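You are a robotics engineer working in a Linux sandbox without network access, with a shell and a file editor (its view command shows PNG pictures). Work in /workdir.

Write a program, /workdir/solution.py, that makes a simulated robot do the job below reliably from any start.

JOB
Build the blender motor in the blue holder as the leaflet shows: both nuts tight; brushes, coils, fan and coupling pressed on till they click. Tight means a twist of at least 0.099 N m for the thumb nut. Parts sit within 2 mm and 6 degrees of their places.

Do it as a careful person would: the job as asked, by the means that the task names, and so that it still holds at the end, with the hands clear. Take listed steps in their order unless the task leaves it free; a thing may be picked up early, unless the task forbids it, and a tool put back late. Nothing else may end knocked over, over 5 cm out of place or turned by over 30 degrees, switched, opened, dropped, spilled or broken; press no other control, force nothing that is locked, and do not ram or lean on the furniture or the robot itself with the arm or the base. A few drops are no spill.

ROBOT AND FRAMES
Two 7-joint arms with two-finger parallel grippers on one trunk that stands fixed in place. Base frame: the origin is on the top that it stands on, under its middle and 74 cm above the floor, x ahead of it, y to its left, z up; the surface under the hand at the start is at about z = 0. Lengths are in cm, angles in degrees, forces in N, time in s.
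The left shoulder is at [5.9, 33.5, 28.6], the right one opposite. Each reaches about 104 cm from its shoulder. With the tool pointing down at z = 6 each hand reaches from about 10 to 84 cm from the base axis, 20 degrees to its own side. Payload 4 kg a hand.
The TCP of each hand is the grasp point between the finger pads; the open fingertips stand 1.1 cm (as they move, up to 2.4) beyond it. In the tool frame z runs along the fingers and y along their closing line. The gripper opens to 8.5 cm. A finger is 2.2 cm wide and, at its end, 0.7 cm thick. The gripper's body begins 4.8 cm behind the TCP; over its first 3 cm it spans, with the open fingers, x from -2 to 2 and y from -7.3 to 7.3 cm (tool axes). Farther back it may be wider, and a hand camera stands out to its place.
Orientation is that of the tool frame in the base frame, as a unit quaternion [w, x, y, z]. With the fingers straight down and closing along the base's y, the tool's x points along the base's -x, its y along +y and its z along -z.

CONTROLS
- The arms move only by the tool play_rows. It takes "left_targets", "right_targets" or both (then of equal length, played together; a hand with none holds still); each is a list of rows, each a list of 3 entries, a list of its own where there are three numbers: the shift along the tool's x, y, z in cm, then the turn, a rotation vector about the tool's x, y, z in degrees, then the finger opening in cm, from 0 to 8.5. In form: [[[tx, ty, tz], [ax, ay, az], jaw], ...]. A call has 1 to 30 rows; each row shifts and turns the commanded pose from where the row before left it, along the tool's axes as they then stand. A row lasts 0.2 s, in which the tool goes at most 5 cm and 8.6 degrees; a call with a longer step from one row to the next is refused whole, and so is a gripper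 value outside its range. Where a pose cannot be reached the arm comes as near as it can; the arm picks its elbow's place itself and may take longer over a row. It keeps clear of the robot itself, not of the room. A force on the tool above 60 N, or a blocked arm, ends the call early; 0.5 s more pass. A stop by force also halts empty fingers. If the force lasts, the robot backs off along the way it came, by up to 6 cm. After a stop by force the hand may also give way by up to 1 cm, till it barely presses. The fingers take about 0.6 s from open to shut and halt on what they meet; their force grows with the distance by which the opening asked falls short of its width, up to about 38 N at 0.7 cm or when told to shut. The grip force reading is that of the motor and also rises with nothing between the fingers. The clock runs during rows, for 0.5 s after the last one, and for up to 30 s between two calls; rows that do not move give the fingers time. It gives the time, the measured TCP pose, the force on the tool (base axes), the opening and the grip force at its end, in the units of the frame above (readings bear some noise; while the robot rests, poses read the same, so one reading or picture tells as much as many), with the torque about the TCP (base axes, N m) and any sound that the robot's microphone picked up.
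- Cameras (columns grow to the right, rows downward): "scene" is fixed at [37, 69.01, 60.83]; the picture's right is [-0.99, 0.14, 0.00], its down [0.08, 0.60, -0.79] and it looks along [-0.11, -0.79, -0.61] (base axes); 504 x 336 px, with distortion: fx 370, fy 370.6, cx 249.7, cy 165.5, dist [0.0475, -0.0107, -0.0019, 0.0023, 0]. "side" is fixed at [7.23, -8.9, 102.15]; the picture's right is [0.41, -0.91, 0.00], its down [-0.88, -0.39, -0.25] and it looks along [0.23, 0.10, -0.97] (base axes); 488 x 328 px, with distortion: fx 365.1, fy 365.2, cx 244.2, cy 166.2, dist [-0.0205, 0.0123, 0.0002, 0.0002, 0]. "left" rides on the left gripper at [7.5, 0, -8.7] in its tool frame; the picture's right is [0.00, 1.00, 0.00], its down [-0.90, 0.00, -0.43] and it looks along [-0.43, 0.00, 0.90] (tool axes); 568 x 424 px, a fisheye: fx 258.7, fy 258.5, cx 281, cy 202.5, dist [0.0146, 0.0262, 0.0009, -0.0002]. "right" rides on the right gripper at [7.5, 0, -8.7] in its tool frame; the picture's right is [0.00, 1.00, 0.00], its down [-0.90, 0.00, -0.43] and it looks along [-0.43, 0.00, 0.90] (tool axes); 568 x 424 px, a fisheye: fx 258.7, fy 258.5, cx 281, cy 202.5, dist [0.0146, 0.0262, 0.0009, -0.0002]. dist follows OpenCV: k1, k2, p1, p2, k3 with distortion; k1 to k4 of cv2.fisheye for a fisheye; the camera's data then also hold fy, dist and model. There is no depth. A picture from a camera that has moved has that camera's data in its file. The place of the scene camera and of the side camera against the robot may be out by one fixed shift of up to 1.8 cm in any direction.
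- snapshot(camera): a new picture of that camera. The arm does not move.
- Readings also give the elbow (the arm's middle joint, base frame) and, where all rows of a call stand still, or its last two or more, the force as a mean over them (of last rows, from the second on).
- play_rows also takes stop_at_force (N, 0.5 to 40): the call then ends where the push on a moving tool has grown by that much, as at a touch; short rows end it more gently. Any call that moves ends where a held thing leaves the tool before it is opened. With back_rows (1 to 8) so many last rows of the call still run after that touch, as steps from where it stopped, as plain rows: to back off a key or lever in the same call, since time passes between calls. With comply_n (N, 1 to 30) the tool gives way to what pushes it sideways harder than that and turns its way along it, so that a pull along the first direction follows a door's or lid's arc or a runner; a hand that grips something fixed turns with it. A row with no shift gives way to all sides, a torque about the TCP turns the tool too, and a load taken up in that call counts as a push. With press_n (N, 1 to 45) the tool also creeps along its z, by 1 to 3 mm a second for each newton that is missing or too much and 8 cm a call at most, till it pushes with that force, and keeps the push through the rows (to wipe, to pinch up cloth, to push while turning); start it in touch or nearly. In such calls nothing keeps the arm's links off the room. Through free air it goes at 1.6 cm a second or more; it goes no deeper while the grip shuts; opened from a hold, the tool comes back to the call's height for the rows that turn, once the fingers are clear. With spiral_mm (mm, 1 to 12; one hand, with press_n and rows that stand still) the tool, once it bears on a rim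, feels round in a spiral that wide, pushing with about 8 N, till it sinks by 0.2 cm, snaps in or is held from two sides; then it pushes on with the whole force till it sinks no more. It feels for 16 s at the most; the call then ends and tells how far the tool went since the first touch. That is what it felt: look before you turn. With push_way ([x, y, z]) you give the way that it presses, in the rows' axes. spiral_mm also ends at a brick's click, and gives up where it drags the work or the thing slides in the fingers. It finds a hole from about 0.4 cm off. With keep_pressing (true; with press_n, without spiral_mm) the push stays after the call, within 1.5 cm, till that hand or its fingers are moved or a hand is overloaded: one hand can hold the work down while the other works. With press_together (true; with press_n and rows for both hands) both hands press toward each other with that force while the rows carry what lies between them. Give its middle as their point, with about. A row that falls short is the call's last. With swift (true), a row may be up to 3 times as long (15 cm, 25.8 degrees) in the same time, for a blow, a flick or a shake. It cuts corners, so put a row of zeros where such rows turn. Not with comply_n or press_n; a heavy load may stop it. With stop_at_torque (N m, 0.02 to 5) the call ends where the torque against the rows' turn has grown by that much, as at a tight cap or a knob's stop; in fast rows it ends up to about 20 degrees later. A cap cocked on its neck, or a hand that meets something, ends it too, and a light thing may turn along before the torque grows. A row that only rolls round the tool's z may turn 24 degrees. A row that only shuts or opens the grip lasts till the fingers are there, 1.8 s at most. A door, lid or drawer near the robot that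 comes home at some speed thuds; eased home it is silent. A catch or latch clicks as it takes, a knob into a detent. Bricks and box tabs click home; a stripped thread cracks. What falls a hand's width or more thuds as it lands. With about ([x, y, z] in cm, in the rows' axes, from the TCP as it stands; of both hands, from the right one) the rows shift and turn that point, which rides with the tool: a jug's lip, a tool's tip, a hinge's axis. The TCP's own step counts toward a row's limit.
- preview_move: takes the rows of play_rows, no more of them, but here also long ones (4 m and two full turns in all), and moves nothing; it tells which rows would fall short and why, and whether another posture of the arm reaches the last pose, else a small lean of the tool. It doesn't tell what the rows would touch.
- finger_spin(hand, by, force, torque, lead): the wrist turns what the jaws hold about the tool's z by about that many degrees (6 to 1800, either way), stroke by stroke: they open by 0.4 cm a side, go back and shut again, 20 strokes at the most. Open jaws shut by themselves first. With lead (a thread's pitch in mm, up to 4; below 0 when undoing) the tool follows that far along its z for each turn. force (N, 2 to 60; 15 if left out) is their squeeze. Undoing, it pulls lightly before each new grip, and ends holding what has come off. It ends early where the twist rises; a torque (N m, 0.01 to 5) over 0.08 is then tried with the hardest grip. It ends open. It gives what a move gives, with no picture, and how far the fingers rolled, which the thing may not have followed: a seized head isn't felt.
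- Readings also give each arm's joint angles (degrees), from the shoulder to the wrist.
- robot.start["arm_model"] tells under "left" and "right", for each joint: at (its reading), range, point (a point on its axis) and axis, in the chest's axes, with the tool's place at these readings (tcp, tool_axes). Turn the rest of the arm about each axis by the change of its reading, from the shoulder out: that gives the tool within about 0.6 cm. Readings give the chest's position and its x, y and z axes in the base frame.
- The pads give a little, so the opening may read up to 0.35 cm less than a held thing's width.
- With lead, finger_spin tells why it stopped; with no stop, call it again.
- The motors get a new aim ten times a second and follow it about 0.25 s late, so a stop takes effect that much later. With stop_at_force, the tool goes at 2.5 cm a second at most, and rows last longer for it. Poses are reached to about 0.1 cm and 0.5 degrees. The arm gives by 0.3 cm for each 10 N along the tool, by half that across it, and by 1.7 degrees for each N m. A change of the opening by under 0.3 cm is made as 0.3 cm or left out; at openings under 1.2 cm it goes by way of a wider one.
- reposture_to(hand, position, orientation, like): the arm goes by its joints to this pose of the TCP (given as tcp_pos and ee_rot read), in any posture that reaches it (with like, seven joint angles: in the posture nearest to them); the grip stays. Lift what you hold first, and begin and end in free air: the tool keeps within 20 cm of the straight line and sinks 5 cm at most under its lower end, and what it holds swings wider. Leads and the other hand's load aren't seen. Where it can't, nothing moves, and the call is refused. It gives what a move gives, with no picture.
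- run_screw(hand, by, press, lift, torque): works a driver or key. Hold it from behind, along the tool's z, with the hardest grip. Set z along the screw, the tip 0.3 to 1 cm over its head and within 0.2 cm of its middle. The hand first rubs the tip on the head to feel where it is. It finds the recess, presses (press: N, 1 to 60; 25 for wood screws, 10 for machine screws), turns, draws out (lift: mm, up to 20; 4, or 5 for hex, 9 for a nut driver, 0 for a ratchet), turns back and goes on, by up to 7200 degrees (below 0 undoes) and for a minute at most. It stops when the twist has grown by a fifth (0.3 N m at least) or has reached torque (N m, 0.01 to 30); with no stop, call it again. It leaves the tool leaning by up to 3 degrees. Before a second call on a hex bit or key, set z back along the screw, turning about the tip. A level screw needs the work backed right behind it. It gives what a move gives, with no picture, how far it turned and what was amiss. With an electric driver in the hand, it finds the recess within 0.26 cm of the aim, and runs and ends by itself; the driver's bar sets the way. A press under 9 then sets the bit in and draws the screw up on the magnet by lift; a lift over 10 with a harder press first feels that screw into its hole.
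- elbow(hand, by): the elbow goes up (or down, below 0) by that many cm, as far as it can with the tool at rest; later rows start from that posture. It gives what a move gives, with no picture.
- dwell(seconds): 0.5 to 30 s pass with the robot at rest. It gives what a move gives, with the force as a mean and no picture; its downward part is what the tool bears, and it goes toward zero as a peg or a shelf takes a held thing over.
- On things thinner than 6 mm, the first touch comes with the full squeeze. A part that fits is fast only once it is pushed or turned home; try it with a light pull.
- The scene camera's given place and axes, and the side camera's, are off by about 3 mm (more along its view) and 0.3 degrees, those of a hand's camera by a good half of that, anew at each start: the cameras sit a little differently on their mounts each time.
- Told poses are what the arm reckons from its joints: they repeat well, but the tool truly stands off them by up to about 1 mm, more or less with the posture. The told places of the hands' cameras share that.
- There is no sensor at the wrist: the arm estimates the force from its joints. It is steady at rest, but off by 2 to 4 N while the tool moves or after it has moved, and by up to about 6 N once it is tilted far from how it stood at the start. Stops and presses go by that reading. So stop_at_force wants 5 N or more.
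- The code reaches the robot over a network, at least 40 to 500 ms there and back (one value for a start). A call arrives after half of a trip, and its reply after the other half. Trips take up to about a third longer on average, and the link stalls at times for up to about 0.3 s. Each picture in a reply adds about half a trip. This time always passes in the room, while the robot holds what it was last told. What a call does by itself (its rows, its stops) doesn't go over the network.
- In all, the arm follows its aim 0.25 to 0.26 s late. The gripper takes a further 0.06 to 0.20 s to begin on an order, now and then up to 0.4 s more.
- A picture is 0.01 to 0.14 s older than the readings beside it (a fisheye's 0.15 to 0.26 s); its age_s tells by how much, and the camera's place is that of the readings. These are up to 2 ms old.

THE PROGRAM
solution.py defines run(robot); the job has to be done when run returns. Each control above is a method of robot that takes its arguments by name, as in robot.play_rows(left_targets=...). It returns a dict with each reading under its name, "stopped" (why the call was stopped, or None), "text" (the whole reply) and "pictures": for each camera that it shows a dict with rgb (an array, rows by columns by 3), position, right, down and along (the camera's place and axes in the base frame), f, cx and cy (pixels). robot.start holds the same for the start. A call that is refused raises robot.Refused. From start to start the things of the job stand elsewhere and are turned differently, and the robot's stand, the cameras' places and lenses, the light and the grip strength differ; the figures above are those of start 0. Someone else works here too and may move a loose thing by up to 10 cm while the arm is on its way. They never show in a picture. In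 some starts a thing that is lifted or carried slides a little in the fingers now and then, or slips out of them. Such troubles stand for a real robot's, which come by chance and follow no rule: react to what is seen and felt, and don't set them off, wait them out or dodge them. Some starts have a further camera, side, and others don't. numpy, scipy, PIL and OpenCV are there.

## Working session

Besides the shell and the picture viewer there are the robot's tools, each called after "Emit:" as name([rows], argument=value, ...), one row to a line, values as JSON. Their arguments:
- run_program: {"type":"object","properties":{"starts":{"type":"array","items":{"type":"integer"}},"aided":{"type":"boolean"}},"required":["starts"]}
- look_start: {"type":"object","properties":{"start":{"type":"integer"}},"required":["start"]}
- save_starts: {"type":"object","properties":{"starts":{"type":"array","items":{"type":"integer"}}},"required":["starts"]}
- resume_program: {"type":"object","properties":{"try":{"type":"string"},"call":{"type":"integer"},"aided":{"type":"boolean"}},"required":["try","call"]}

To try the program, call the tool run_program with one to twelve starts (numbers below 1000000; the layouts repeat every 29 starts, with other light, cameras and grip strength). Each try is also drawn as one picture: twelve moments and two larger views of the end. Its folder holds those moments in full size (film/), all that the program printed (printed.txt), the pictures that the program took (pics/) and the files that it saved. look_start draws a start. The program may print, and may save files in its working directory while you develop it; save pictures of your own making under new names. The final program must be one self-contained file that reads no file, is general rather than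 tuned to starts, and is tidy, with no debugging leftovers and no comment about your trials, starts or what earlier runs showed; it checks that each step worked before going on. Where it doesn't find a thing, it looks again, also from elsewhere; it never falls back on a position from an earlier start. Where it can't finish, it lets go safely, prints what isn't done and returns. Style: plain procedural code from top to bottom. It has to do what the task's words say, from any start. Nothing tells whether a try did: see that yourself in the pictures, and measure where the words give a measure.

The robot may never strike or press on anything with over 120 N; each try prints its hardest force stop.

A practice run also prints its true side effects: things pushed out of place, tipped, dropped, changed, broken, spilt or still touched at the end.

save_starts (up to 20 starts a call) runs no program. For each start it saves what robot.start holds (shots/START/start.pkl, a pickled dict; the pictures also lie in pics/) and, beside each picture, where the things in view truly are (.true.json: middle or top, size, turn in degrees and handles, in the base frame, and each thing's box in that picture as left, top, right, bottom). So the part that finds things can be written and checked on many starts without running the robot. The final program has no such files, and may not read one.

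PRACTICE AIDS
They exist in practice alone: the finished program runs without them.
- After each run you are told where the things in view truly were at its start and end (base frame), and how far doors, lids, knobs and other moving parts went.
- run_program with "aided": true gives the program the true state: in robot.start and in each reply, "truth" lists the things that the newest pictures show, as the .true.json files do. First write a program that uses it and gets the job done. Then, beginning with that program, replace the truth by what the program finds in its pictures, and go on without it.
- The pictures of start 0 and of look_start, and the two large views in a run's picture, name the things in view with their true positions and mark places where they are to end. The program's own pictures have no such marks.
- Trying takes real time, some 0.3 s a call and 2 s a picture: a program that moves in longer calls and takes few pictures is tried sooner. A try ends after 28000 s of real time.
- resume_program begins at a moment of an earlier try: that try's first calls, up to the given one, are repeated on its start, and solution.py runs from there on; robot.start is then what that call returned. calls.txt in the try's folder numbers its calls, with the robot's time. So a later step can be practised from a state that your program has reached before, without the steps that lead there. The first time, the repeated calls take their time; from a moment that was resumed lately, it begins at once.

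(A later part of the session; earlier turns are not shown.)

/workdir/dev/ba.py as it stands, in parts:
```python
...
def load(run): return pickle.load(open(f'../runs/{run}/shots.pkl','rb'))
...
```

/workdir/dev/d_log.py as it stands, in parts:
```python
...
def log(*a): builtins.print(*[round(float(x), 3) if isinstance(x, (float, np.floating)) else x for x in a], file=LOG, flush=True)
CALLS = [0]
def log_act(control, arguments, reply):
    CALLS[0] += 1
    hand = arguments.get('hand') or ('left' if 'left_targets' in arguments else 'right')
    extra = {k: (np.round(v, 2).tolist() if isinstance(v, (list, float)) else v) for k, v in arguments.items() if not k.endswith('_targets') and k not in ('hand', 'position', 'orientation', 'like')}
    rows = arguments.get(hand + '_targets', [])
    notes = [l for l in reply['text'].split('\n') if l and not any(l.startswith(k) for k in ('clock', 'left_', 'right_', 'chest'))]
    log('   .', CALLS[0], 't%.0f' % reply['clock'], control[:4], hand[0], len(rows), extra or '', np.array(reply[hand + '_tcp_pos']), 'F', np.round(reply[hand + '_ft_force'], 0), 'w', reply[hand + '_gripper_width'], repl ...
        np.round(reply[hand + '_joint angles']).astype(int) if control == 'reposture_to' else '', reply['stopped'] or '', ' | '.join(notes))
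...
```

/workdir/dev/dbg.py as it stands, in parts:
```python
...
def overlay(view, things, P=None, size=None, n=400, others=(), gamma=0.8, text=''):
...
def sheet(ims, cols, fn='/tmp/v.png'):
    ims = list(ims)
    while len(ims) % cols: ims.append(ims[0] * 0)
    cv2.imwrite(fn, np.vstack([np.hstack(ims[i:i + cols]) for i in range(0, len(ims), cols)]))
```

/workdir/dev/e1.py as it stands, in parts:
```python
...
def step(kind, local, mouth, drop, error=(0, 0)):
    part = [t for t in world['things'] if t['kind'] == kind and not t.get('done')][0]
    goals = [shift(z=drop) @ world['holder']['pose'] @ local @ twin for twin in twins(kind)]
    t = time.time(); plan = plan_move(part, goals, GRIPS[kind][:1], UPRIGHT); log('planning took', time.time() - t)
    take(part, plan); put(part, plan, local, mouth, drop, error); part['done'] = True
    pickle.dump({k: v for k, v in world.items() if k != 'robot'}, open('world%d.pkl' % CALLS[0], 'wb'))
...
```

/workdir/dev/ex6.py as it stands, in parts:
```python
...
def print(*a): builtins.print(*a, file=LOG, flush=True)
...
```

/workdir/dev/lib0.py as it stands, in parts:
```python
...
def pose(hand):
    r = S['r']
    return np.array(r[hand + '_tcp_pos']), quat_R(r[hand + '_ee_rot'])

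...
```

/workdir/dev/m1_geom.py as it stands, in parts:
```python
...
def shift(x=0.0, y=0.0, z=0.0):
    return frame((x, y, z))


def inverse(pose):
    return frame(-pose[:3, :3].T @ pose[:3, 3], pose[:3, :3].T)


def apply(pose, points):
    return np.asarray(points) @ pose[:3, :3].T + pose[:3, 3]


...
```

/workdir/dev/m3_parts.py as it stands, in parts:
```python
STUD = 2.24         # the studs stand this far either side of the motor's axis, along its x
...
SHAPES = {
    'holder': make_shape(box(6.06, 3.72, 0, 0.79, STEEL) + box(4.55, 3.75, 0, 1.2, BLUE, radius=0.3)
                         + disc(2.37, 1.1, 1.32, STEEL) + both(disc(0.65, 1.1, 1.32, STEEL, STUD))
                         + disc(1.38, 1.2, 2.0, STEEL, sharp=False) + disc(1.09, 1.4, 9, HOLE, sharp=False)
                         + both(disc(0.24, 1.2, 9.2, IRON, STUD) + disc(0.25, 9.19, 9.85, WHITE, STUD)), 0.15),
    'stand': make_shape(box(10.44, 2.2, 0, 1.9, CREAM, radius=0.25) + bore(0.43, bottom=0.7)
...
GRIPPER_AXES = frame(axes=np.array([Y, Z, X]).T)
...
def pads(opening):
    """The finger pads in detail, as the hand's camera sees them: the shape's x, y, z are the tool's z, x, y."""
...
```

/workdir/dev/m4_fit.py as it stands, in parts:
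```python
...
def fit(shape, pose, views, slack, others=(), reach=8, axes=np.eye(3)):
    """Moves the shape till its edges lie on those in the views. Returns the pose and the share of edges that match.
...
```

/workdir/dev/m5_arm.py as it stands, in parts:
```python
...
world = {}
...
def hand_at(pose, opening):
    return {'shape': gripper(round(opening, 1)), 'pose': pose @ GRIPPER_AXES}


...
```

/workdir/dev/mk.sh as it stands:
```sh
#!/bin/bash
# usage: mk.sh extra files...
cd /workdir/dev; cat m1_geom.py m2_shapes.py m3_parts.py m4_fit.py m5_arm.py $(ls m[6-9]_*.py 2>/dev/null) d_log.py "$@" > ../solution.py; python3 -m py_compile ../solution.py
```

```bash
cd /workdir; sed -i "s/if l and not any(l.startswith(k) for k in ('clock', 'left_', 'right_', 'chest'))/if l and 'joints allow' not in l and not any(l.startswith(k) for k in ('clock', 'left_', 'right_', 'chest'))/" dev/d_log.py; sed 's/[a-z]* joints allow.*//' runs/011_start11/log.txt | grep -v '\. view' | awk '!/^   \./ || /stop_at|press|repo/' | cut -c1-260
```

```text
   . 3 t9 repo l 0  [11.97 65.94 42.  ] F [0. 2. 0.] w 8.52 0.0 [ 30 -24  79  84  23 100 152]  
calibrate left 7.0 [ 0.13 -0.04 -0.47] 0.796
calibrate left 5.0 [ 0.13 -0.04 -0.46] 0.803
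calibrate left 3.0 [ 0.14 -0.06 -0.43] 0.797
   . 10 t23 repo r 0  [ 12.   -65.97  42.06] F [ 1.  0. -0.] w 8.52 0.1 [ 30 -23  79  84  23 100 152]  
calibrate right 7.0 [-0.12  0.14 -0.27] 0.712
calibrate right 5.0 [-0.12  0.14 -0.21] 0.729
calibrate right 3.0 [-0.11  0.13 -0.21] 0.723
plan bearing ('right', array([2.07, 0.  , 0.  , 0.53]), 'yaws', 29, 15)
planning took 0.842
   . 17 t37 repo r 0  [ 62.29 -13.75   9.1 ] F [ 1.  0. -1.] w 3.0 0.1 [16 50 -6 70  5 61  7]  
fit bearing [6, 7] [ 62.24 -13.66   0.51] moved [-0.06  0.04  0.11] [-0. -0.  0.] q 0.725
   . 23 t44 play r 3 {'stop_at_force': 8} [ 62.25 -13.64   3.25] F [ 0.  0. -0.] w 3.0 0.1   
fit bearing [6, 7, 8] [ 62.26 -13.65   0.52] moved [0.02 0.   0.02] [-0. -0.  0.] q 0.698
in hand [0.01 0.02 2.74] planned [0.   0.   2.74]
in hand 9 [ 0.01 -0.05  2.74] moved [ 0.   -0.07  0.  ] [-0.01  0.02 -0.  ] q 0.559
   . 29 t51 repo r 0  [50.03 -5.02 20.01] F [ 1.  1. -1.] w 2.21 34.8 [ 27  34  -8  79   4  67 -21]  
in hand 11 [ 0.02 -0.06  2.73] moved [ 0.01 -0.02 -0.  ] [-0.01 -0.13  0.  ] q 0.705
fit holder [10, 11] [50.01 -4.95  0.11] moved [0.01 0.05 0.11] [0.07 0.   0.12] q 0.749
   . 36 t59 play r 3 {'stop_at_force': 5} [50.   -5.01  4.73] F [-1. -0. -0.] w 2.21 33.8   
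left [-0.01  0.03  0.48]
fit bearing [14] [50.   -4.92  1.51] moved [-0.02  0.03 -0.  ] [0.01 0.01 0.  ] q 0.708
truth [('shaft bearing', [50.0, -5.0, 1.5], [1.1, 1.9], 0)]
plan long spacer ('right', array([1.46, 0.  , 0.  , 0.6 ]), 'yaws', 14, 30)
planning took 0.783
   . 43 t67 repo r 0  [ 68.63 -15.6   19.99] F [-1.  1.  0.] w 2.76 0.0 [14 53 -6 42  4 85 -3]  
fit long spacer [15, 16] [ 68.5  -15.43   0.48] moved [-0.1   0.07  0.08] [ 0.  0. -0.] q 0.73
   . 50 t76 play r 3 {'stop_at_force': 8} [ 68.48 -15.48   3.66] F [0. 1. 2.] w 2.08 0.1   
fit long spacer [15, 16, 17] [ 68.49 -15.42   0.48] moved [-0.01  0.01  0.  ] [ 0.  0. -0.] q 0.67
in hand [ 0.02 -0.06  3.22] planned [0.   0.   3.24]
in hand 18 [-0.02 -0.07  3.22] moved [-0.04 -0.01 -0.  ] [-0.01  0.01  0.  ] q 0.41
   . 55 t81 repo r 0  [52.27 -4.97 15.21] F [ 1.  1. -1.] w 1.2 34.6 [27 40 -7 79  5 62 -5]  
in hand 20 [-0.01 -0.07  3.22] moved [ 0.01 -0.   -0.  ] [-0.01  0.05  0.  ] q 0.491
fit holder [19, 20] [50.04 -4.97  0.14] moved [ 0.03 -0.01  0.02] [-0.01 -0.02  0.1 ] q 0.705
   . 61 t90 play r 18 {'stop_at_force': 5} [52.27 -5.04  5.29] F [-1.  2.  0.] w 1.2 34.7   
left [-0.06 -0.04  0.62]
fit long spacer [23] [52.25 -4.93  1.46] moved [-0.03  0.03  0.01] [-0.17 -0.05  0.01] q 0.788
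truth [('shaft bearing', [50.0, -5.0, 1.5], [1.1, 1.9], 0), ('long spacer', [52.3, -5.0, 2.1], [1.1, 3.1], 0)]
plan long spacer ('right', array([1.47, 0.  , 0.  , 0.6 ]), 'yaws', 29, 45)
planning took 0.702
   . 68 t99 repo r 0  [70.3  -9.55 20.04] F [ 0.  1. -0.] w 1.88 0.0 [19 62 -6 24  5 94  8]  
fit long spacer [24, 25] [70.24 -9.5   0.48] moved [-0.06  0.    0.08] [ 0.  0. -0.] q 0.717
   . 75 t107 play r 3 {'stop_at_force': 8} [70.19 -9.52  3.74] F [-0.  2.  0.] w 1.88 0.1   
fit long spacer [24, 25, 26] [70.26 -9.49  0.53] moved [0.02 0.01 0.05] [ 0.  0. -0.] q 0.689
in hand [0.05 0.02 3.26] planned [0.   0.   3.24]
in hand 27 [ 0.03 -0.04  3.26] moved [-0.03 -0.05 -0.  ] [ 0.01  0.01 -0.  ] q 0.452
   . 81 t116 repo r 0  [47.86 -5.05 20.01] F [ 2.  2. -1.] w 1.12 34.9 [28 32 -9 84  5 64  7]  
in hand 29 [ 0.05 -0.01  3.26] moved [0.03 0.02 0.  ] [-0.02 -0.01  0.  ] q 0.496
fit holder [28, 29] [50.01 -4.98  0.1 ] moved [-0.03 -0.02 -0.04] [0.03 0.21 0.08] q 0.713
   . 88 t125 play r 18 {'stop_at_force': 5} [47.7  -5.02  5.35] F [ 1. -0.  1.] w 1.12 34.8   
left [-0.04  0.05  0.66]
fit long spacer [32] [47.76 -4.9   1.43] moved [-0.01  0.1   0.01] [-0.03  0.05  0.  ] q 0.681
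truth [('shaft bearing', [50.0, -5.0, 1.5], [1.1, 1.9], 0), ('long spacer', [52.3, -5.0, 2.1], [1.1, 3.1], 0), ('long spacer', [47.7, -5.0, 2.1], [1.1, 3.1], 0)]
plan stator ('left', array([0.33, 0.  , 0.  , 1.  ]), 'yaws', -1, 0)
planning took 0.155
refused it found no way there; nothing moved
   . 96 t140 repo r 0  [ 12.01 -65.97  42.01] F [1. 1. 1.] w 1.84 0.1 [ 29 -23  78  84  23  99 152]  
   . 97 t153 repo l 0  [18.99 -8.73  9.65] F [0. 2. 0.] w 3.04 0.0 [ 67  33  -8 105   7  42 -78]  
fit stator [33, 34] [19.03 -8.83  0.51] moved [ 0.03 -0.13  0.11] [-0.  -0.   0.8] q 0.614
   . 103 t160 play l 3 {'stop_at_force': 8} [19.03 -8.84  3.76] F [-0.  1.  2.] w 5.64 0.0   
fit stator [33, 34, 35] [19.03 -8.84  0.51] moved [ 0.   -0.01  0.  ] [0.   0.   0.07] q 0.556
in hand [0.01 0.03 3.25] planned [0.   0.   3.26]
in hand 36 [-0.09  0.14  3.25] moved [-0.09  0.12  0.  ] [-0.09 -0.93 -0.18] q 0.609
   . 109 t168 repo l 0  [50.13 -4.81 19.96] F [-1. -0. -3.] w 4.8 34.9 [ 38  42  -6  66   5  72 -44]  
in hand 38 [-0.04  0.15  3.28] moved [0.05 0.   0.03] [-0.03  0.39 -0.14] q 0.639
fit holder [37, 38] [50.19 -5.11  0.06] moved [ 0.18 -0.13 -0.04] [ 0.09 -0.11 -0.2 ] q 0.625
   . 116 t175 play l 15 {'stop_at_force': 5} [50.22 -4.98 12.28] F [ 1.  1. -3.] w 4.8 34.6  stopped in row 4 (left hand): the force on the tool changed by as much as was asked; the commanded pose now lies on the row's line, as far along as the tool got 
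left [ 0.03 -0.    6.22]
   . 117 t196 play l 5 {'press_n': 8, 'spiral_mm': 3} [50.08 -5.04  5.63] F [-1.  2. -1.] w 4.8 34.8  stopped in row 5 (left hand): it sank and bears again, or is held from two sides; the commanded pose is now the measured one 
after spiral [-0.11 -0.07 -0.43]
   . 118 t198 play l 2 {'stop_at_force': 5} [50.18 -5.01  5.98] F [-2.  3. -3.] w 4.8 34.9   
left [-0.02 -0.04 -0.08]
fit stator [41] [50.18 -5.1   2.53] moved [-0.02  0.02 -0.25] [-0.05 -0.13 -0.15] q 0.688
truth [('wound stator', [50.0, -5.0, 4.4], [2.3, 6.5], 0), ('shaft bearing', [50.0, -5.0, 1.5], [1.1, 1.9], 0), ('long spacer', [52.3, -5.0, 2.1], [1.1, 3.1], 0), ('long spacer', [47.8, -5.0, 2.1], [1.1, 3.1], 0)]
```

```bash
cd /workdir/dev; ls ../runs/011_start11/*.pkl; tail -1 ../runs/011_start11/calls.txt; cat >> d_log.py <<'E'
def restore(robot, fn):
    world.update(pickle.load(open(fn, 'rb')), robot=robot, reading=robot.start)
    for t in world['things']: t['shape'] = SHAPES.get(t['kind'], t['shape'])
    CALLS[0] = int(fn.split('world')[-1][:-4])


E
cat > e2.py <<'E'
def run(robot):
    restore(robot, '/workdir/runs/011_start11/world124.pkl')
    step('short spacer', shift(STUD, 0, 6.1), 3.75, 0)
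    step('short spacer', shift(-STUD, 0, 6.1), 3.75, 0)
    step('rotor', shift(z=0.9), 9.2, 0)
    step('plate', shift(z=7.1), 6.0, 0)
E
./mk.sh e1.py e2.py
cat > /workdir/dev/lg.sh <<'E'
#!/bin/bash
d=$(ls -d /workdir/runs/${1}* | tail -1); grep -v '\. view' $d/log.txt | awk '!/^   \./ || /stopped|press|click|sound|spin|torque/' | sed 's/the commanded pose.*got//; s/the commanded pose is now the measured one//; s/stopped in row//; s/(\(left\|right\) hand)//; s/the force on the tool changed by as much as was asked/TOUCH/' | grep -v 'planning took' | cut -c1-${2:-230}
E
chmod +x lg.sh
```

```text
../runs/011_start11/fits.pkl
../runs/011_start11/views.pkl
../runs/011_start11/world123.pkl
../runs/011_start11/world41.pkl
../runs/011_start11/world66.pkl
../runs/011_start11/world93.pkl
123 201.2 s snapshot
```

Emit:
resume_program(try="011_start11", call=124, aided=true)

```text
refused: call: 1 to 123 in that try
```

```bash
cd /workdir/dev; sed -i 's/world124/world123/' e2.py; ./mk.sh e1.py e2.py
```

```text
(no output)
```

Emit:
resume_program(try="011_start11", call=123, aided=true)

```text
start 11: the program ran to its end; ended at 348 s after 103 calls; force stops 0; side effects: none; picture: runs/012_start11/film.png
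truly, at the start (base frame, cm): wound stator middle [19.0, -8.7, 2.5], turned -1.0 degrees; wound rotor middle [49.7, 7.9, 6.7], turned -2.0 degrees; brush plate middle [29.0, -8.8, 1.3], turned -1.0 degrees; bridge bracket middle [19.1, 0.8, 1.6], turned -1.0 degrees; shaft bearing middle [62.3, -13.7, 0.8], turned -16.0 degrees; long spacer middle [68.6, -15.5, 1.4], turned -16.0 degrees; short spacer middle [74.8, -17.3, 0.9], turned -16.0 degrees; shaft bearing middle [64.0, -7.7, 0.8], turned -16.0 degrees; long spacer middle [70.3, -9.5, 1.4], turned -16.0 degrees; short spacer middle [76.5, -11.3, 0.9], turned -16.0 degrees; thumb nut middle [65.8, -1.7, 1.1], turned -16.0 degrees; carbon brush middle [28.1, 25.1, 0.6], turned 63.0 degrees; choke coil middle [26.2, 5.2, 1.4], turned -105.0 degrees; thumb nut middle [72.0, -3.5, 1.1], turned -16.0 degrees; carbon brush middle [69.8, 7.4, 0.6], turned -95.0 degrees; choke coil middle [52.3, 1.5, 0.6], turned -1.0 degrees
truly, at the end (base frame, cm): wound stator middle [50.1, -5.0, 4.4], turned 1.0 degrees; wound rotor middle [50.1, -5.1, 6.8], turned -15.0 degrees; brush plate middle [50.1, -5.0, 6.9], turned 0.0 degrees; bridge bracket middle [19.1, 0.8, 1.6], turned -1.0 degrees; shaft bearing middle [50.1, -5.1, 1.5], turned -29.0 degrees; long spacer middle [52.3, -5.0, 2.1], turned -9.0 degrees; short spacer middle [52.3, -5.0, 6.2], turned -7.0 degrees; shaft bearing middle [64.0, -7.7, 0.8], turned -16.0 degrees; long spacer middle [47.8, -5.1, 2.1], turned 2.0 degrees; short spacer middle [47.8, -5.0, 6.2], turned 1.0 degrees; thumb nut middle [65.8, -1.8, 1.1], turned -16.0 degrees; carbon brush middle [28.1, 25.1, 0.6], turned 63.0 degrees; choke coil middle [26.1, 5.2, 1.4], turned -111.0 degrees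; thumb nut middle [72.0, -3.5, 1.1], turned -16.0 degrees; carbon brush middle [69.8, 7.4, 0.6], turned -95.0 degrees; choke coil middle [52.3, 1.5, 0.6], turned -1.0 degrees
```

```bash
cd /workdir/dev; ls ../runs | tail -1; ./lg.sh 012
```

```text
012_start11
plan short spacer ('right', array([0.9 , 0.  , 0.  , 0.87]), 'yaws', 14, 30)
fit short spacer [0, 1] [ 74.74 -17.22   0.41] moved [-0.06  0.08  0.01] [-0.  0. -0.] q 0.688
fit short spacer [0, 1, 2] [ 74.75 -17.22   0.45] moved [ 0.01 -0.01  0.04] [-0. -0.  0.] q 0.643
in hand [ 0.02 -0.02  2.51] planned [0.   0.   2.52]
in hand 3 [-0.02 -0.06  2.51] moved [-0.04 -0.04 -0.  ] [-0.01 -0.04 -0.  ] q 0.424
in hand 5 [ 0.02 -0.05  2.51] moved [0.04 0.01 0.  ] [-0.01 -0.03 -0.  ] q 0.533
fit holder [4, 5] [50.04 -4.97  0.09] moved [-0.16  0.15  0.03] [-0.15 -0.02  0.14] q 0.578
left [-0.03 -0.04 -0.01]
fit short spacer [8] [52.38 -4.88  6.15] moved [ 0.09  0.08 -0.04] [-0.01 -0.05 -0.01] q 0.776
truth [('wound stator', [50.1, -5.0, 4.4], [2.3, 6.5], 0), ('shaft bearing', [50.0, -5.0, 1.5], [1.1, 1.9], 0), ('long spacer', [52.3, -5.0, 2.1], [1.1, 3.1], 0), ('short spacer', [52.3, -5.0, 6.2], [5.7, 6.7], 0), ('long spacer',
plan short spacer ('right', array([ 4.26, 12.  ,  0.4 ,  0.73]), 'yaws', 29, 45)
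fit short spacer [9, 10] [ 76.46 -11.27   0.43] moved [-0.04  0.03  0.03] [-0.  0.  0.] q 0.71
fit short spacer [9, 10, 11] [ 76.48 -11.28   0.48] moved [ 0.02 -0.01  0.05] [-0. -0.  0.] q 0.654
in hand [-0.45  0.03  2.61] planned [-0.5   0.    2.64]
in hand 12 [-0.44 -0.04  2.62] moved [ 0.01 -0.07  0.  ] [ 0.    0.02 -0.  ] q 0.501
in hand 14 [-0.41 -0.08  2.62] moved [ 0.04 -0.04  0.  ] [-0.01 -0.07  0.  ] q 0.668
fit holder [13, 14] [49.99 -4.98  0.11] moved [-0.05 -0.01  0.02] [0.11 0.   0.07] q 0.713
left [ 0.01 -0.02 -0.02]
fit short spacer [17] [47.82 -4.96  6.19] moved [ 0.07  0.05 -0.02] [-0.02 -0.05 -0.  ] q 0.612
truth [('wound stator', [50.1, -5.0, 4.4], [2.3, 6.5], 0), ('shaft bearing', [50.0, -5.0, 1.5], [1.1, 1.9], 0), ('long spacer', [52.3, -5.0, 2.1], [1.1, 3.1], 0), ('short spacer', [52.3, -5.0, 6.2], [5.7, 6.7], 0), ('long spacer',
plan rotor ('left', array([0.1, 0. , 0. , 1. ]), 'yaws', -32, -45)
fit rotor [18, 19] [49.82  7.73  0.7 ] moved [ 0.12 -0.17 -0.  ] [-0.  0.  0.] q 0.66
fit rotor [18, 19, 20] [49.83  7.71  0.77] moved [ 0.01 -0.02  0.07] [-0.  0.  0.] q 0.644
in hand [ 0.02  0.05 10.02] planned [ 0.    0.   10.06]
in hand 21 [-0.    0.07 10.02] moved [-0.02  0.03 -0.  ] [-0.21 -0.15  0.  ] q 0.607
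in hand 23 [ 0.05  0.07 10.02] moved [ 0.06 -0.01 -0.  ] [-0.19  0.04  0.  ] q 0.58
fit holder [22, 23] [50.18 -5.22  0.14] moved [ 0.2  -0.24  0.03] [ 0.02 -0.09 -0.15] q 0.725
left [-0.    0.03  0.02]
fit rotor [26] [50.28 -5.3   1.01] moved [ 0.1  -0.08 -0.03] [ 0.21  0.07 -0.02] q 0.621
truth [('wound stator', [50.1, -5.0, 4.4], [2.3, 6.5], 0), ('wound rotor', [50.0, -5.1, 6.8], [0.8, 12.8], 0), ('shaft bearing', [50.1, -5.1, 1.5], [1.1, 1.9], 0), ('long spacer', [52.3, -5.0, 2.1], [1.1, 3.1], 0), ('short spacer'
plan plate ('left', array([0.26, 0.  , 0.  , 1.  ]), 'yaws', -1, 0)
fit plate [27, 28] [29.05 -8.94  1.18] moved [ 0.05 -0.14  0.08] [0.   0.   0.68] q 0.806
fit plate [27, 28, 29] [29.05 -8.93  1.19] moved [-0.    0.01  0.01] [ 0.    0.   -0.08] q 0.786
in hand [-0.04 -0.    1.65] planned [0.   0.   1.66]
in hand 30 [-0.03  0.13  1.66] moved [0.01 0.13 0.01] [ 0.18  0.39 -0.07] q 0.754
in hand 32 [-0.02  0.17  1.66] moved [0.01 0.04 0.  ] [ 0.13 -0.06 -0.09] q 0.773
fit holder [31, 32] [50.25 -5.12  0.04] moved [ 0.07  0.1  -0.1 ] [ 0.01 -0.01  0.03] q 0.615
left [-0.1  -0.04  0.03]
fit plate [35] [50.19 -5.13  6.91] moved [-0.05  0.01 -0.24] [-0.07  0.3   0.13] q 0.689
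truth [('wound stator', [50.1, -5.0, 4.4], [2.3, 6.5], 0), ('wound rotor', [50.1, -5.1, 6.8], [0.8, 12.8], 0), ('brush plate', [50.1, -5.0, 6.9], [6.7, 7.1], 0), ('shaft bearing', [50.1, -5.1, 1.5], [1.1, 1.9], 0), ('long spacer',
```

```bash
cd /workdir/dev; cat > an.py <<'E'
import os,sys
_d='/workdir/dev/'
exec(''.join(open(f).read() for f in sorted(__import__('glob').glob(_d+'m[0-9]*_*.py')))+open(_d+'dbg.py').read())
def log(*a): pass
def stream(fn):
    out=[]
    with open(fn,'rb') as f:
        while True:
            try: out.append(pickle.load(f))
            except EOFError: return out
def rundir(n): return sorted(glob.glob(f'/workdir/runs/{n}*'))[-1]
def views(n):
    V=stream(rundir(n)+'/views.pkl')
    class Lazy(dict):
        def __missing__(s,k):
            if k=='image': return s['rgb'].astype(np.float32)/255
            if k=='hand': return [hand_at(s['tool'],s['opening'])]
            raise KeyError(k)
    return [Lazy(v) for v in V]
def full(v): return {**v,'image':v['image'],'hand':v['hand']}
def fits(n): return stream(rundir(n)+'/fits.pkl')
E
cat > t1.py <<'E'
exec(open('an.py').read())
ims=[]
for n,ids in (('011',(0,2,3,5,8,9,20,33,35,36,38)),('012',(29,30,32))):
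  V=views(n)
  for i in ids:
    v={**full(V[i]),'hand':[]}; told=v['tool']@inverse(GRIPPER_AXES); S=pads(v['opening'])
    p,q=fit(S,told,[v],[0.14]*3+[0]*3,reach=12)
    print(n,i,v['side'],v['opening'],(p-told)[:3,3]@v['tool'][:3,:3],round(q,2),'cam in tool',(inverse(v['tool'])@v['pose'])[:3,3])
    if i in (0,35,36): ims.append(overlay(v,[dict(shape=S,pose=told)],apply(v['tool'],[0,0,0.5]),10,520,gamma=0.6))
sheet(ims,3)
E
python3 t1.py
```

```text
011 0 left 7.03 [-0.236 -0.131  0.407] 0.8 cam in tool [ 7.563 -0.072 -8.689]
011 2 left 3.04 [-0.245 -0.144  0.362] 0.8 cam in tool [ 7.562 -0.081 -8.689]
011 3 right 7.0 [0.013 0.123 0.306] 0.71 cam in tool [ 7.538  0.002 -8.742]
011 5 right 3.0 [0.031 0.113 0.242] 0.72 cam in tool [ 7.528  0.    -8.742]
011 8 right 3.0 [-0.021 -0.044 -0.017] 0.76 cam in tool [ 7.487 -0.163 -9.013]
011 9 right 2.21 [ 0.022 -0.135 -0.082] 0.55 cam in tool [ 7.5   -0.167 -9.043]
011 20 right 1.2 [ 0.044 -0.142 -0.173] 0.48 cam in tool [ 7.471 -0.171 -9.045]
011 33 left 5.64 [0.005 0.12  0.016] 0.79 cam in tool [ 7.805  0.176 -9.088]
011 35 left 5.64 [-0.007  0.166  0.02 ] 0.73 cam in tool [ 7.795  0.216 -9.068]
011 36 left 4.8 [-0.063  0.16   0.091] 0.56 cam in tool [ 7.805  0.206 -9.068]
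011 38 left 4.8 [-0.028  0.156  0.076] 0.62 cam in tool [ 7.828  0.228 -9.097]
012 29 left 6.65 [ 0.004  0.14  -0.009] 0.81 cam in tool [ 7.786  0.202 -9.124]
012 30 left 5.69 [-0.157  0.132  0.246] 0.69 cam in tool [ 7.786  0.192 -9.064]
012 32 left 5.69 [-0.127  0.171  0.219] 0.67 cam in tool [ 7.812  0.247 -9.09 ]
```

View /tmp/v.png

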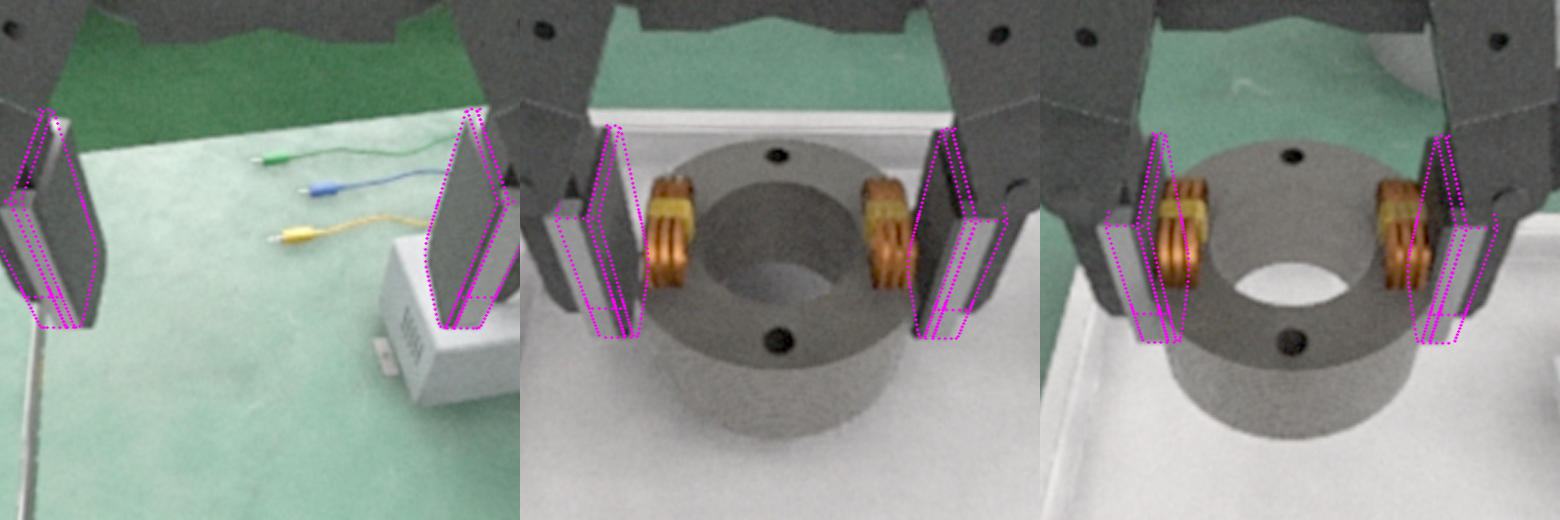

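```bash
cd /workdir/dev; ls -la; wc -l *.py; cat mk.sh lg.sh; cat m1_geom.py m2_shapes.py
```

```text
total 188
drwxr-xr-x 2 agent agent  4096 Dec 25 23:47 .
drwxr-xr-x 8 agent agent  4096 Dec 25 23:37 ..
-rw-r--r-- 1 agent agent 15399 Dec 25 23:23 all.py
-rw-r--r-- 1 agent agent   803 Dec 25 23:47 an.py
-rw-r--r-- 1 agent agent   852 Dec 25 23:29 b1.py
-rw-r--r-- 1 agent agent  1900 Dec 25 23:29 b2.py
-rw-r--r-- 1 agent agent  1151 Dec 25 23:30 b3.py
-rw-r--r-- 1 agent agent  2994 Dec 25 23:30 b4.py
-rw-r--r-- 1 agent agent  1018 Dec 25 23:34 b5.py
-rw-r--r-- 1 agent agent  1605 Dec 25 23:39 b6.py
-rw-r--r-- 1 agent agent  4395 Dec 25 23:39 ba.py
-rw-r--r-- 1 agent agent  2476 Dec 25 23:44 d_log.py
-rw-r--r-- 1 agent agent  1669 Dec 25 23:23 dbg.py
-rw-r--r-- 1 agent agent  5128 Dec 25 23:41 e1.py
-rw-r--r-- 1 agent agent   268 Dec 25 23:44 e2.py
-rw-r--r-- 1 agent agent  1045 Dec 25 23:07 ex1.py
-rw-r--r-- 1 agent agent  1744 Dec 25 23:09 ex2.py
-rw-r--r-- 1 agent agent  2058 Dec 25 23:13 ex3.py
-rw-r--r-- 1 agent agent  1821 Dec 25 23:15 ex4.py
-rw-r--r-- 1 agent agent  3297 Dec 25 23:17 ex5.py
-rw-r--r-- 1 agent agent  2730 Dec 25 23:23 ex6.py
-rw-r--r-- 1 agent agent  2460 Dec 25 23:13 kin0.py
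-rw-r--r-- 1 agent agent   708 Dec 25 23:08 leaf.py
-rwxr-xr-x 1 agent agent   386 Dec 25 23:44 lg.sh
-rw-r--r-- 1 agent agent  4133 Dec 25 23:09 lib0.py
-rw-r--r-- 1 agent agent  2628 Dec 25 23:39 m1_geom.py
-rw-r--r-- 1 agent agent  5701 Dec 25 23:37 m2_shapes.py
-rw-r--r-- 1 agent agent  5763 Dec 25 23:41 m3_parts.py
-rw-r--r-- 1 agent agent  6306 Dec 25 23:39 m4_fit.py
-rw-r--r-- 1 agent agent 11677 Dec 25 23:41 m5_arm.py
-rw-r--r-- 1 agent agent  5129 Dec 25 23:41 m7_grasp.py
-rwxr-xr-x 1 agent agent   218 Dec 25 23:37 mk.sh
-rw-r--r-- 1 agent agent   256 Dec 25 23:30 mount11.npy
-rw-r--r-- 1 agent agent   535 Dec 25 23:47 t1.py
-rw-r--r-- 1 agent agent   529 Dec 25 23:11 v.py
  313 all.py
   21 an.py
   10 b1.py
   18 b2.py
   18 b3.py
   33 b4.py
   16 b5.py
   29 b6.py
   63 ba.py
   40 d_log.py
   25 dbg.py
   83 e1.py
    6 e2.py
   26 ex1.py
   37 ex2.py
   40 ex3.py
   28 ex4.py
   56 ex5.py
   45 ex6.py
   42 kin0.py
   15 leaf.py
   93 lib0.py
   86 m1_geom.py
  101 m2_shapes.py
   89 m3_parts.py
  115 m4_fit.py
  252 m5_arm.py
   96 m7_grasp.py
   10 t1.py
   10 v.py
 1816 total
#!/bin/bash
# usage: mk.sh extra files...
cd /workdir/dev; cat m1_geom.py m2_shapes.py m3_parts.py m4_fit.py m5_arm.py $(ls m[6-9]_*.py 2>/dev/null) d_log.py "$@" > ../solution.py; python3 -m py_compile ../solution.py
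#!/bin/bash
d=$(ls -d /workdir/runs/${1}* | tail -1); grep -v '\. view' $d/log.txt | awk '!/^   \./ || /stopped|press|click|sound|spin|torque/' | sed 's/the commanded pose.*got//; s/the commanded pose is now the measured one//; s/stopped in row//; s/(\(left\|right\) hand)//; s/the force on the tool changed by as much as was asked/TOUCH/' | grep -v 'planning took' | cut -c1-${2:-230}
"""Builds the blender motor in the blue holder, in the order of the leaflet.

Lengths are in cm, angles in degrees, poses are 4 x 4 matrices in the base frame.
"""
from functools import lru_cache

import cv2
import numpy as np
from scipy.ndimage import maximum_filter1d
from scipy.spatial.transform import Rotation

# ---------------------------------------------------------------- poses and cameras

X, Y, Z = np.eye(3)


def frame(position=(0, 0, 0), axes=np.eye(3)):
    pose = np.eye(4)
    pose[:3, :3], pose[:3, 3] = axes, position
    return pose


def turn(axis, degrees):
    return frame(axes=Rotation.from_rotvec(np.radians(degrees) * np.asarray(axis, float)).as_matrix())


def shift(x=0.0, y=0.0, z=0.0):
    return frame((x, y, z))


def inverse(pose):
    return frame(-pose[:3, :3].T @ pose[:3, 3], pose[:3, :3].T)


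def apply(pose, points):
    return np.asarray(points) @ pose[:3, :3].T + pose[:3, 3]


def unit(vectors):
    return vectors / (np.linalg.norm(vectors, axis=-1, keepdims=True) + 1e-12)


def wrap(degrees, period=360):
    return (degrees + period / 2) % period - period / 2


def heading(vector):
    return np.degrees(np.arctan2(vector[1], vector[0]))


def angle(a, b):
    return np.degrees(np.arccos(np.clip(a @ b, -1, 1)))


def rotation_between(a, b):
    """The rotation vector, in degrees and in a's axes, that turns pose a into pose b."""
    return np.degrees(Rotation.from_matrix(a[:3, :3].T @ b[:3, :3]).as_rotvec())


def distance(a, b):
    return np.linalg.norm(a[:3, 3] - b[:3, 3])


def camera_pose(picture):
    axes = np.array([picture['right'], picture['down'], picture['along']], float).T
    return frame(picture['position'], Rotation.from_matrix(axes).as_matrix())


def project(view, points):
    """Pixels of base-frame points in a hand camera's picture."""
    local = apply(inverse(view['pose']), points)
    off_axis = np.hypot(local[..., 0], local[..., 1]) + 1e-9
    t = np.minimum(np.arctan2(off_axis, local[..., 2]), 1.6)
    k = view['dist']
    scale = t * (1 + t ** 2 * (k[0] + t ** 2 * (k[1] + t ** 2 * (k[2] + t ** 2 * k[3])))) / off_axis
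    return local[..., :2] * scale[..., None] * view['focal'] + view['centre']


def sample(image, pixels):
    """The image's values at fractional pixels."""
    flat = pixels.reshape(-1, 2).astype(np.float32)
    grid = np.concatenate([flat, np.zeros((-len(flat) % 256 + 256, 2), np.float32)]).reshape(-1, 256, 2)
    values = cv2.remap(image, grid, None, cv2.INTER_CUBIC, borderMode=cv2.BORDER_REPLICATE)
    return values.reshape((-1,) + image.shape[2:])[:len(flat)].reshape(pixels.shape[:-1] + image.shape[2:])


# ---------------------------------------------------------------- shapes
# A shape is a set of upright prisms with rounded-rectangle outlines. Prisms of HOLE are cut out of the others.
# A prism that is not sharp only stands in for something rounder: its edges are not looked for in pictures.

HOLE, DARK, BRASS, COPPER, RED, ORANGE, BROWN, IRON, STEEL, WHITE, CREAM, BLUE, SKY, MAT = range(14)


def box(half_x, half_y, bottom, top, material, x=0.0, y=0.0, yaw=0.0, radius=0.0, sharp=True):
    return [[x, y, half_x, half_y, radius, bottom, top, np.radians(yaw), material, sharp]]


def disc(radius, bottom, top, material, x=0.0, y=0.0, sharp=True):
    return box(radius, radius, bottom, top, material, x, y, 0.0, radius, sharp)


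def both(prisms):
    """The prisms and their twins half a turn round the z axis."""
    return prisms + [[-p[0], -p[1]] + p[2:] for p in prisms]


def prism_depths(prisms, points):
    """Signed distances of points from each prism."""
    x, y, half_x, half_y, radius, bottom, top, yaw = prisms[:, :8].T
    points = np.asarray(points, np.float32)
    dx, dy = points[..., 0, None] - x, points[..., 1, None] - y
    if yaw.any():
        dx, dy = dx * np.cos(yaw) + dy * np.sin(yaw), dy * np.cos(yaw) - dx * np.sin(yaw)
    dx, dy = np.abs(dx) - (half_x - radius), np.abs(dy) - (half_y - radius)
    side = np.sqrt(np.maximum(dx, 0) ** 2 + np.maximum(dy, 0) ** 2) + np.minimum(np.maximum(dx, dy), 0) - radius
    dz = np.abs(points[..., 2, None] - (bottom + top) / 2) - (top - bottom) / 2
    return np.sqrt(np.maximum(side, 0) ** 2 + np.maximum(dz, 0) ** 2) + np.minimum(np.maximum(side, dz), 0)


def gap(shape, points):
    """Signed distance of points, in the shape's own frame, from its surface."""
    result = prism_depths(shape['solids'], points).min(-1)
    if len(shape['holes']):
        result = np.maximum(result, -prism_depths(shape['holes'], points).min(-1))
    return result


def material_at(shape, points, slack=0.0):
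    """The material at points; where prisms overlap the last one counts."""
    within = prism_depths(shape['solids'], points) < slack
    last = within.shape[-1] - 1 - within[..., ::-1].argmax(-1)
    return np.where(gap(shape, points) < slack, shape['solids'][last, 8], HOLE).astype(int)


def outline(prism, spacing):
    """Points round a prism's outline, their outward normals, and which of them lie on a bend."""
    x, y, half_x, half_y, radius, _, _, yaw = prism[:8]
    corners = np.array([[1, 1], [-1, 1], [-1, -1], [1, -1], [1, 1]]) * [half_x - radius, half_y - radius]
    points, angles, bends = [], [], []
    for k in range(4):
        count = max(6, int(radius * np.pi / 2 / spacing)) if radius else 1
        arc = (k + (np.arange(count) + 0.5) / count) * np.pi / 2
        points.append(corners[k] + radius * np.stack([np.cos(arc), np.sin(arc)], 1))
        count_side = int(np.ceil(np.linalg.norm(corners[k + 1] - corners[k]) / spacing - 1e-3))
        side = np.full(count_side, (k + 1) * np.pi / 2)
        along = (np.arange(count_side)[:, None] + 0.5) / max(count_side, 1)
        points.append(corners[k] + along * (corners[k + 1] - corners[k]) + radius * np.stack([np.cos(side), np.sin(side)], 1))
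        angles += [arc, side]
        bends += [np.full(count, np.pi / 4 / count if radius else np.pi), np.zeros(count_side)]
    points, angles = np.concatenate(points), np.concatenate(angles) + yaw
    points = apply(shift(x, y) @ turn(Z, np.degrees(yaw)), np.column_stack([points, np.zeros(len(points))]))
    return points, np.stack([np.cos(angles), np.sin(angles), 0 * angles], 1), np.concatenate(bends)


def make_shape(prisms, spacing=0.12):
    """A shape with points along its edges: rows of point, tangent, normal, and how far off profile it may be seen."""
    prisms = np.array(prisms, np.float32)
    shape = {'solids': prisms[prisms[:, 8] != HOLE], 'holes': prisms[prisms[:, 8] == HOLE]}
    edges, skin = [], []
    for number, prism in enumerate(prisms.astype(float)):
        points, normals, bends = outline(prism, spacing)
        bottom, top = prism[5:7]
        rounded = bends < 1
        for z in np.unique(prisms[:, 5:7][(prisms[:, 5:7] >= bottom) & (prisms[:, 5:7] <= top)]) if prism[8] == HOLE else (bottom, top):
            rim, out = points[rounded] + z * Z, normals[rounded]
            around = np.stack([material_at(shape, rim + 0.02 * (a * out + b * Z)) for a, b in ((1, 1), (1, -1), (-1, -1), (-1, 1))], 1)
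            filled = (around > 0).sum(1)
            seam = (filled > 1) & (filled < 4) & (around.max(1) != np.where(around > 0, around, 99).min(1))
            keep = ((filled == 1) | seam) & bool(prism[9])
            edges.append(np.column_stack([rim, np.cross(Z, out), out, np.tile([1.0, number], (len(rim), 1))])[keep])
            skin.append(rim[filled == 1])
        if prism[8] == HOLE:
            continue
        count = max(1, int((top - bottom) / spacing))
        for z in bottom + (top - bottom) * (np.arange(count) + 0.5) / count:
            wall = points + z * Z
            bare = (gap(shape, wall + 0.03 * normals) > 0.015) & (gap(shape, wall - 0.03 * normals) < 0)
            keep = bare & (bends > 0) & bool(prism[9])
            edges.append(np.column_stack([wall, np.tile(Z, (len(wall), 1)), normals, np.sin(np.minimum(bends, np.pi / 2)), np.full(len(wall), number)])[keep])
            skin.append(wall[bare & (bends > 0)])
    shape['edges'], shape['skin'] = np.concatenate(edges), np.concatenate(skin)
    low, high = shape['skin'].min(0), shape['skin'].max(0)
    shape['middle'], shape['half'] = (low + high) / 2, (high - low) / 2
    shape['reach'] = np.linalg.norm(shape['skin'] - shape['middle'], axis=1).max()
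    return shape
```

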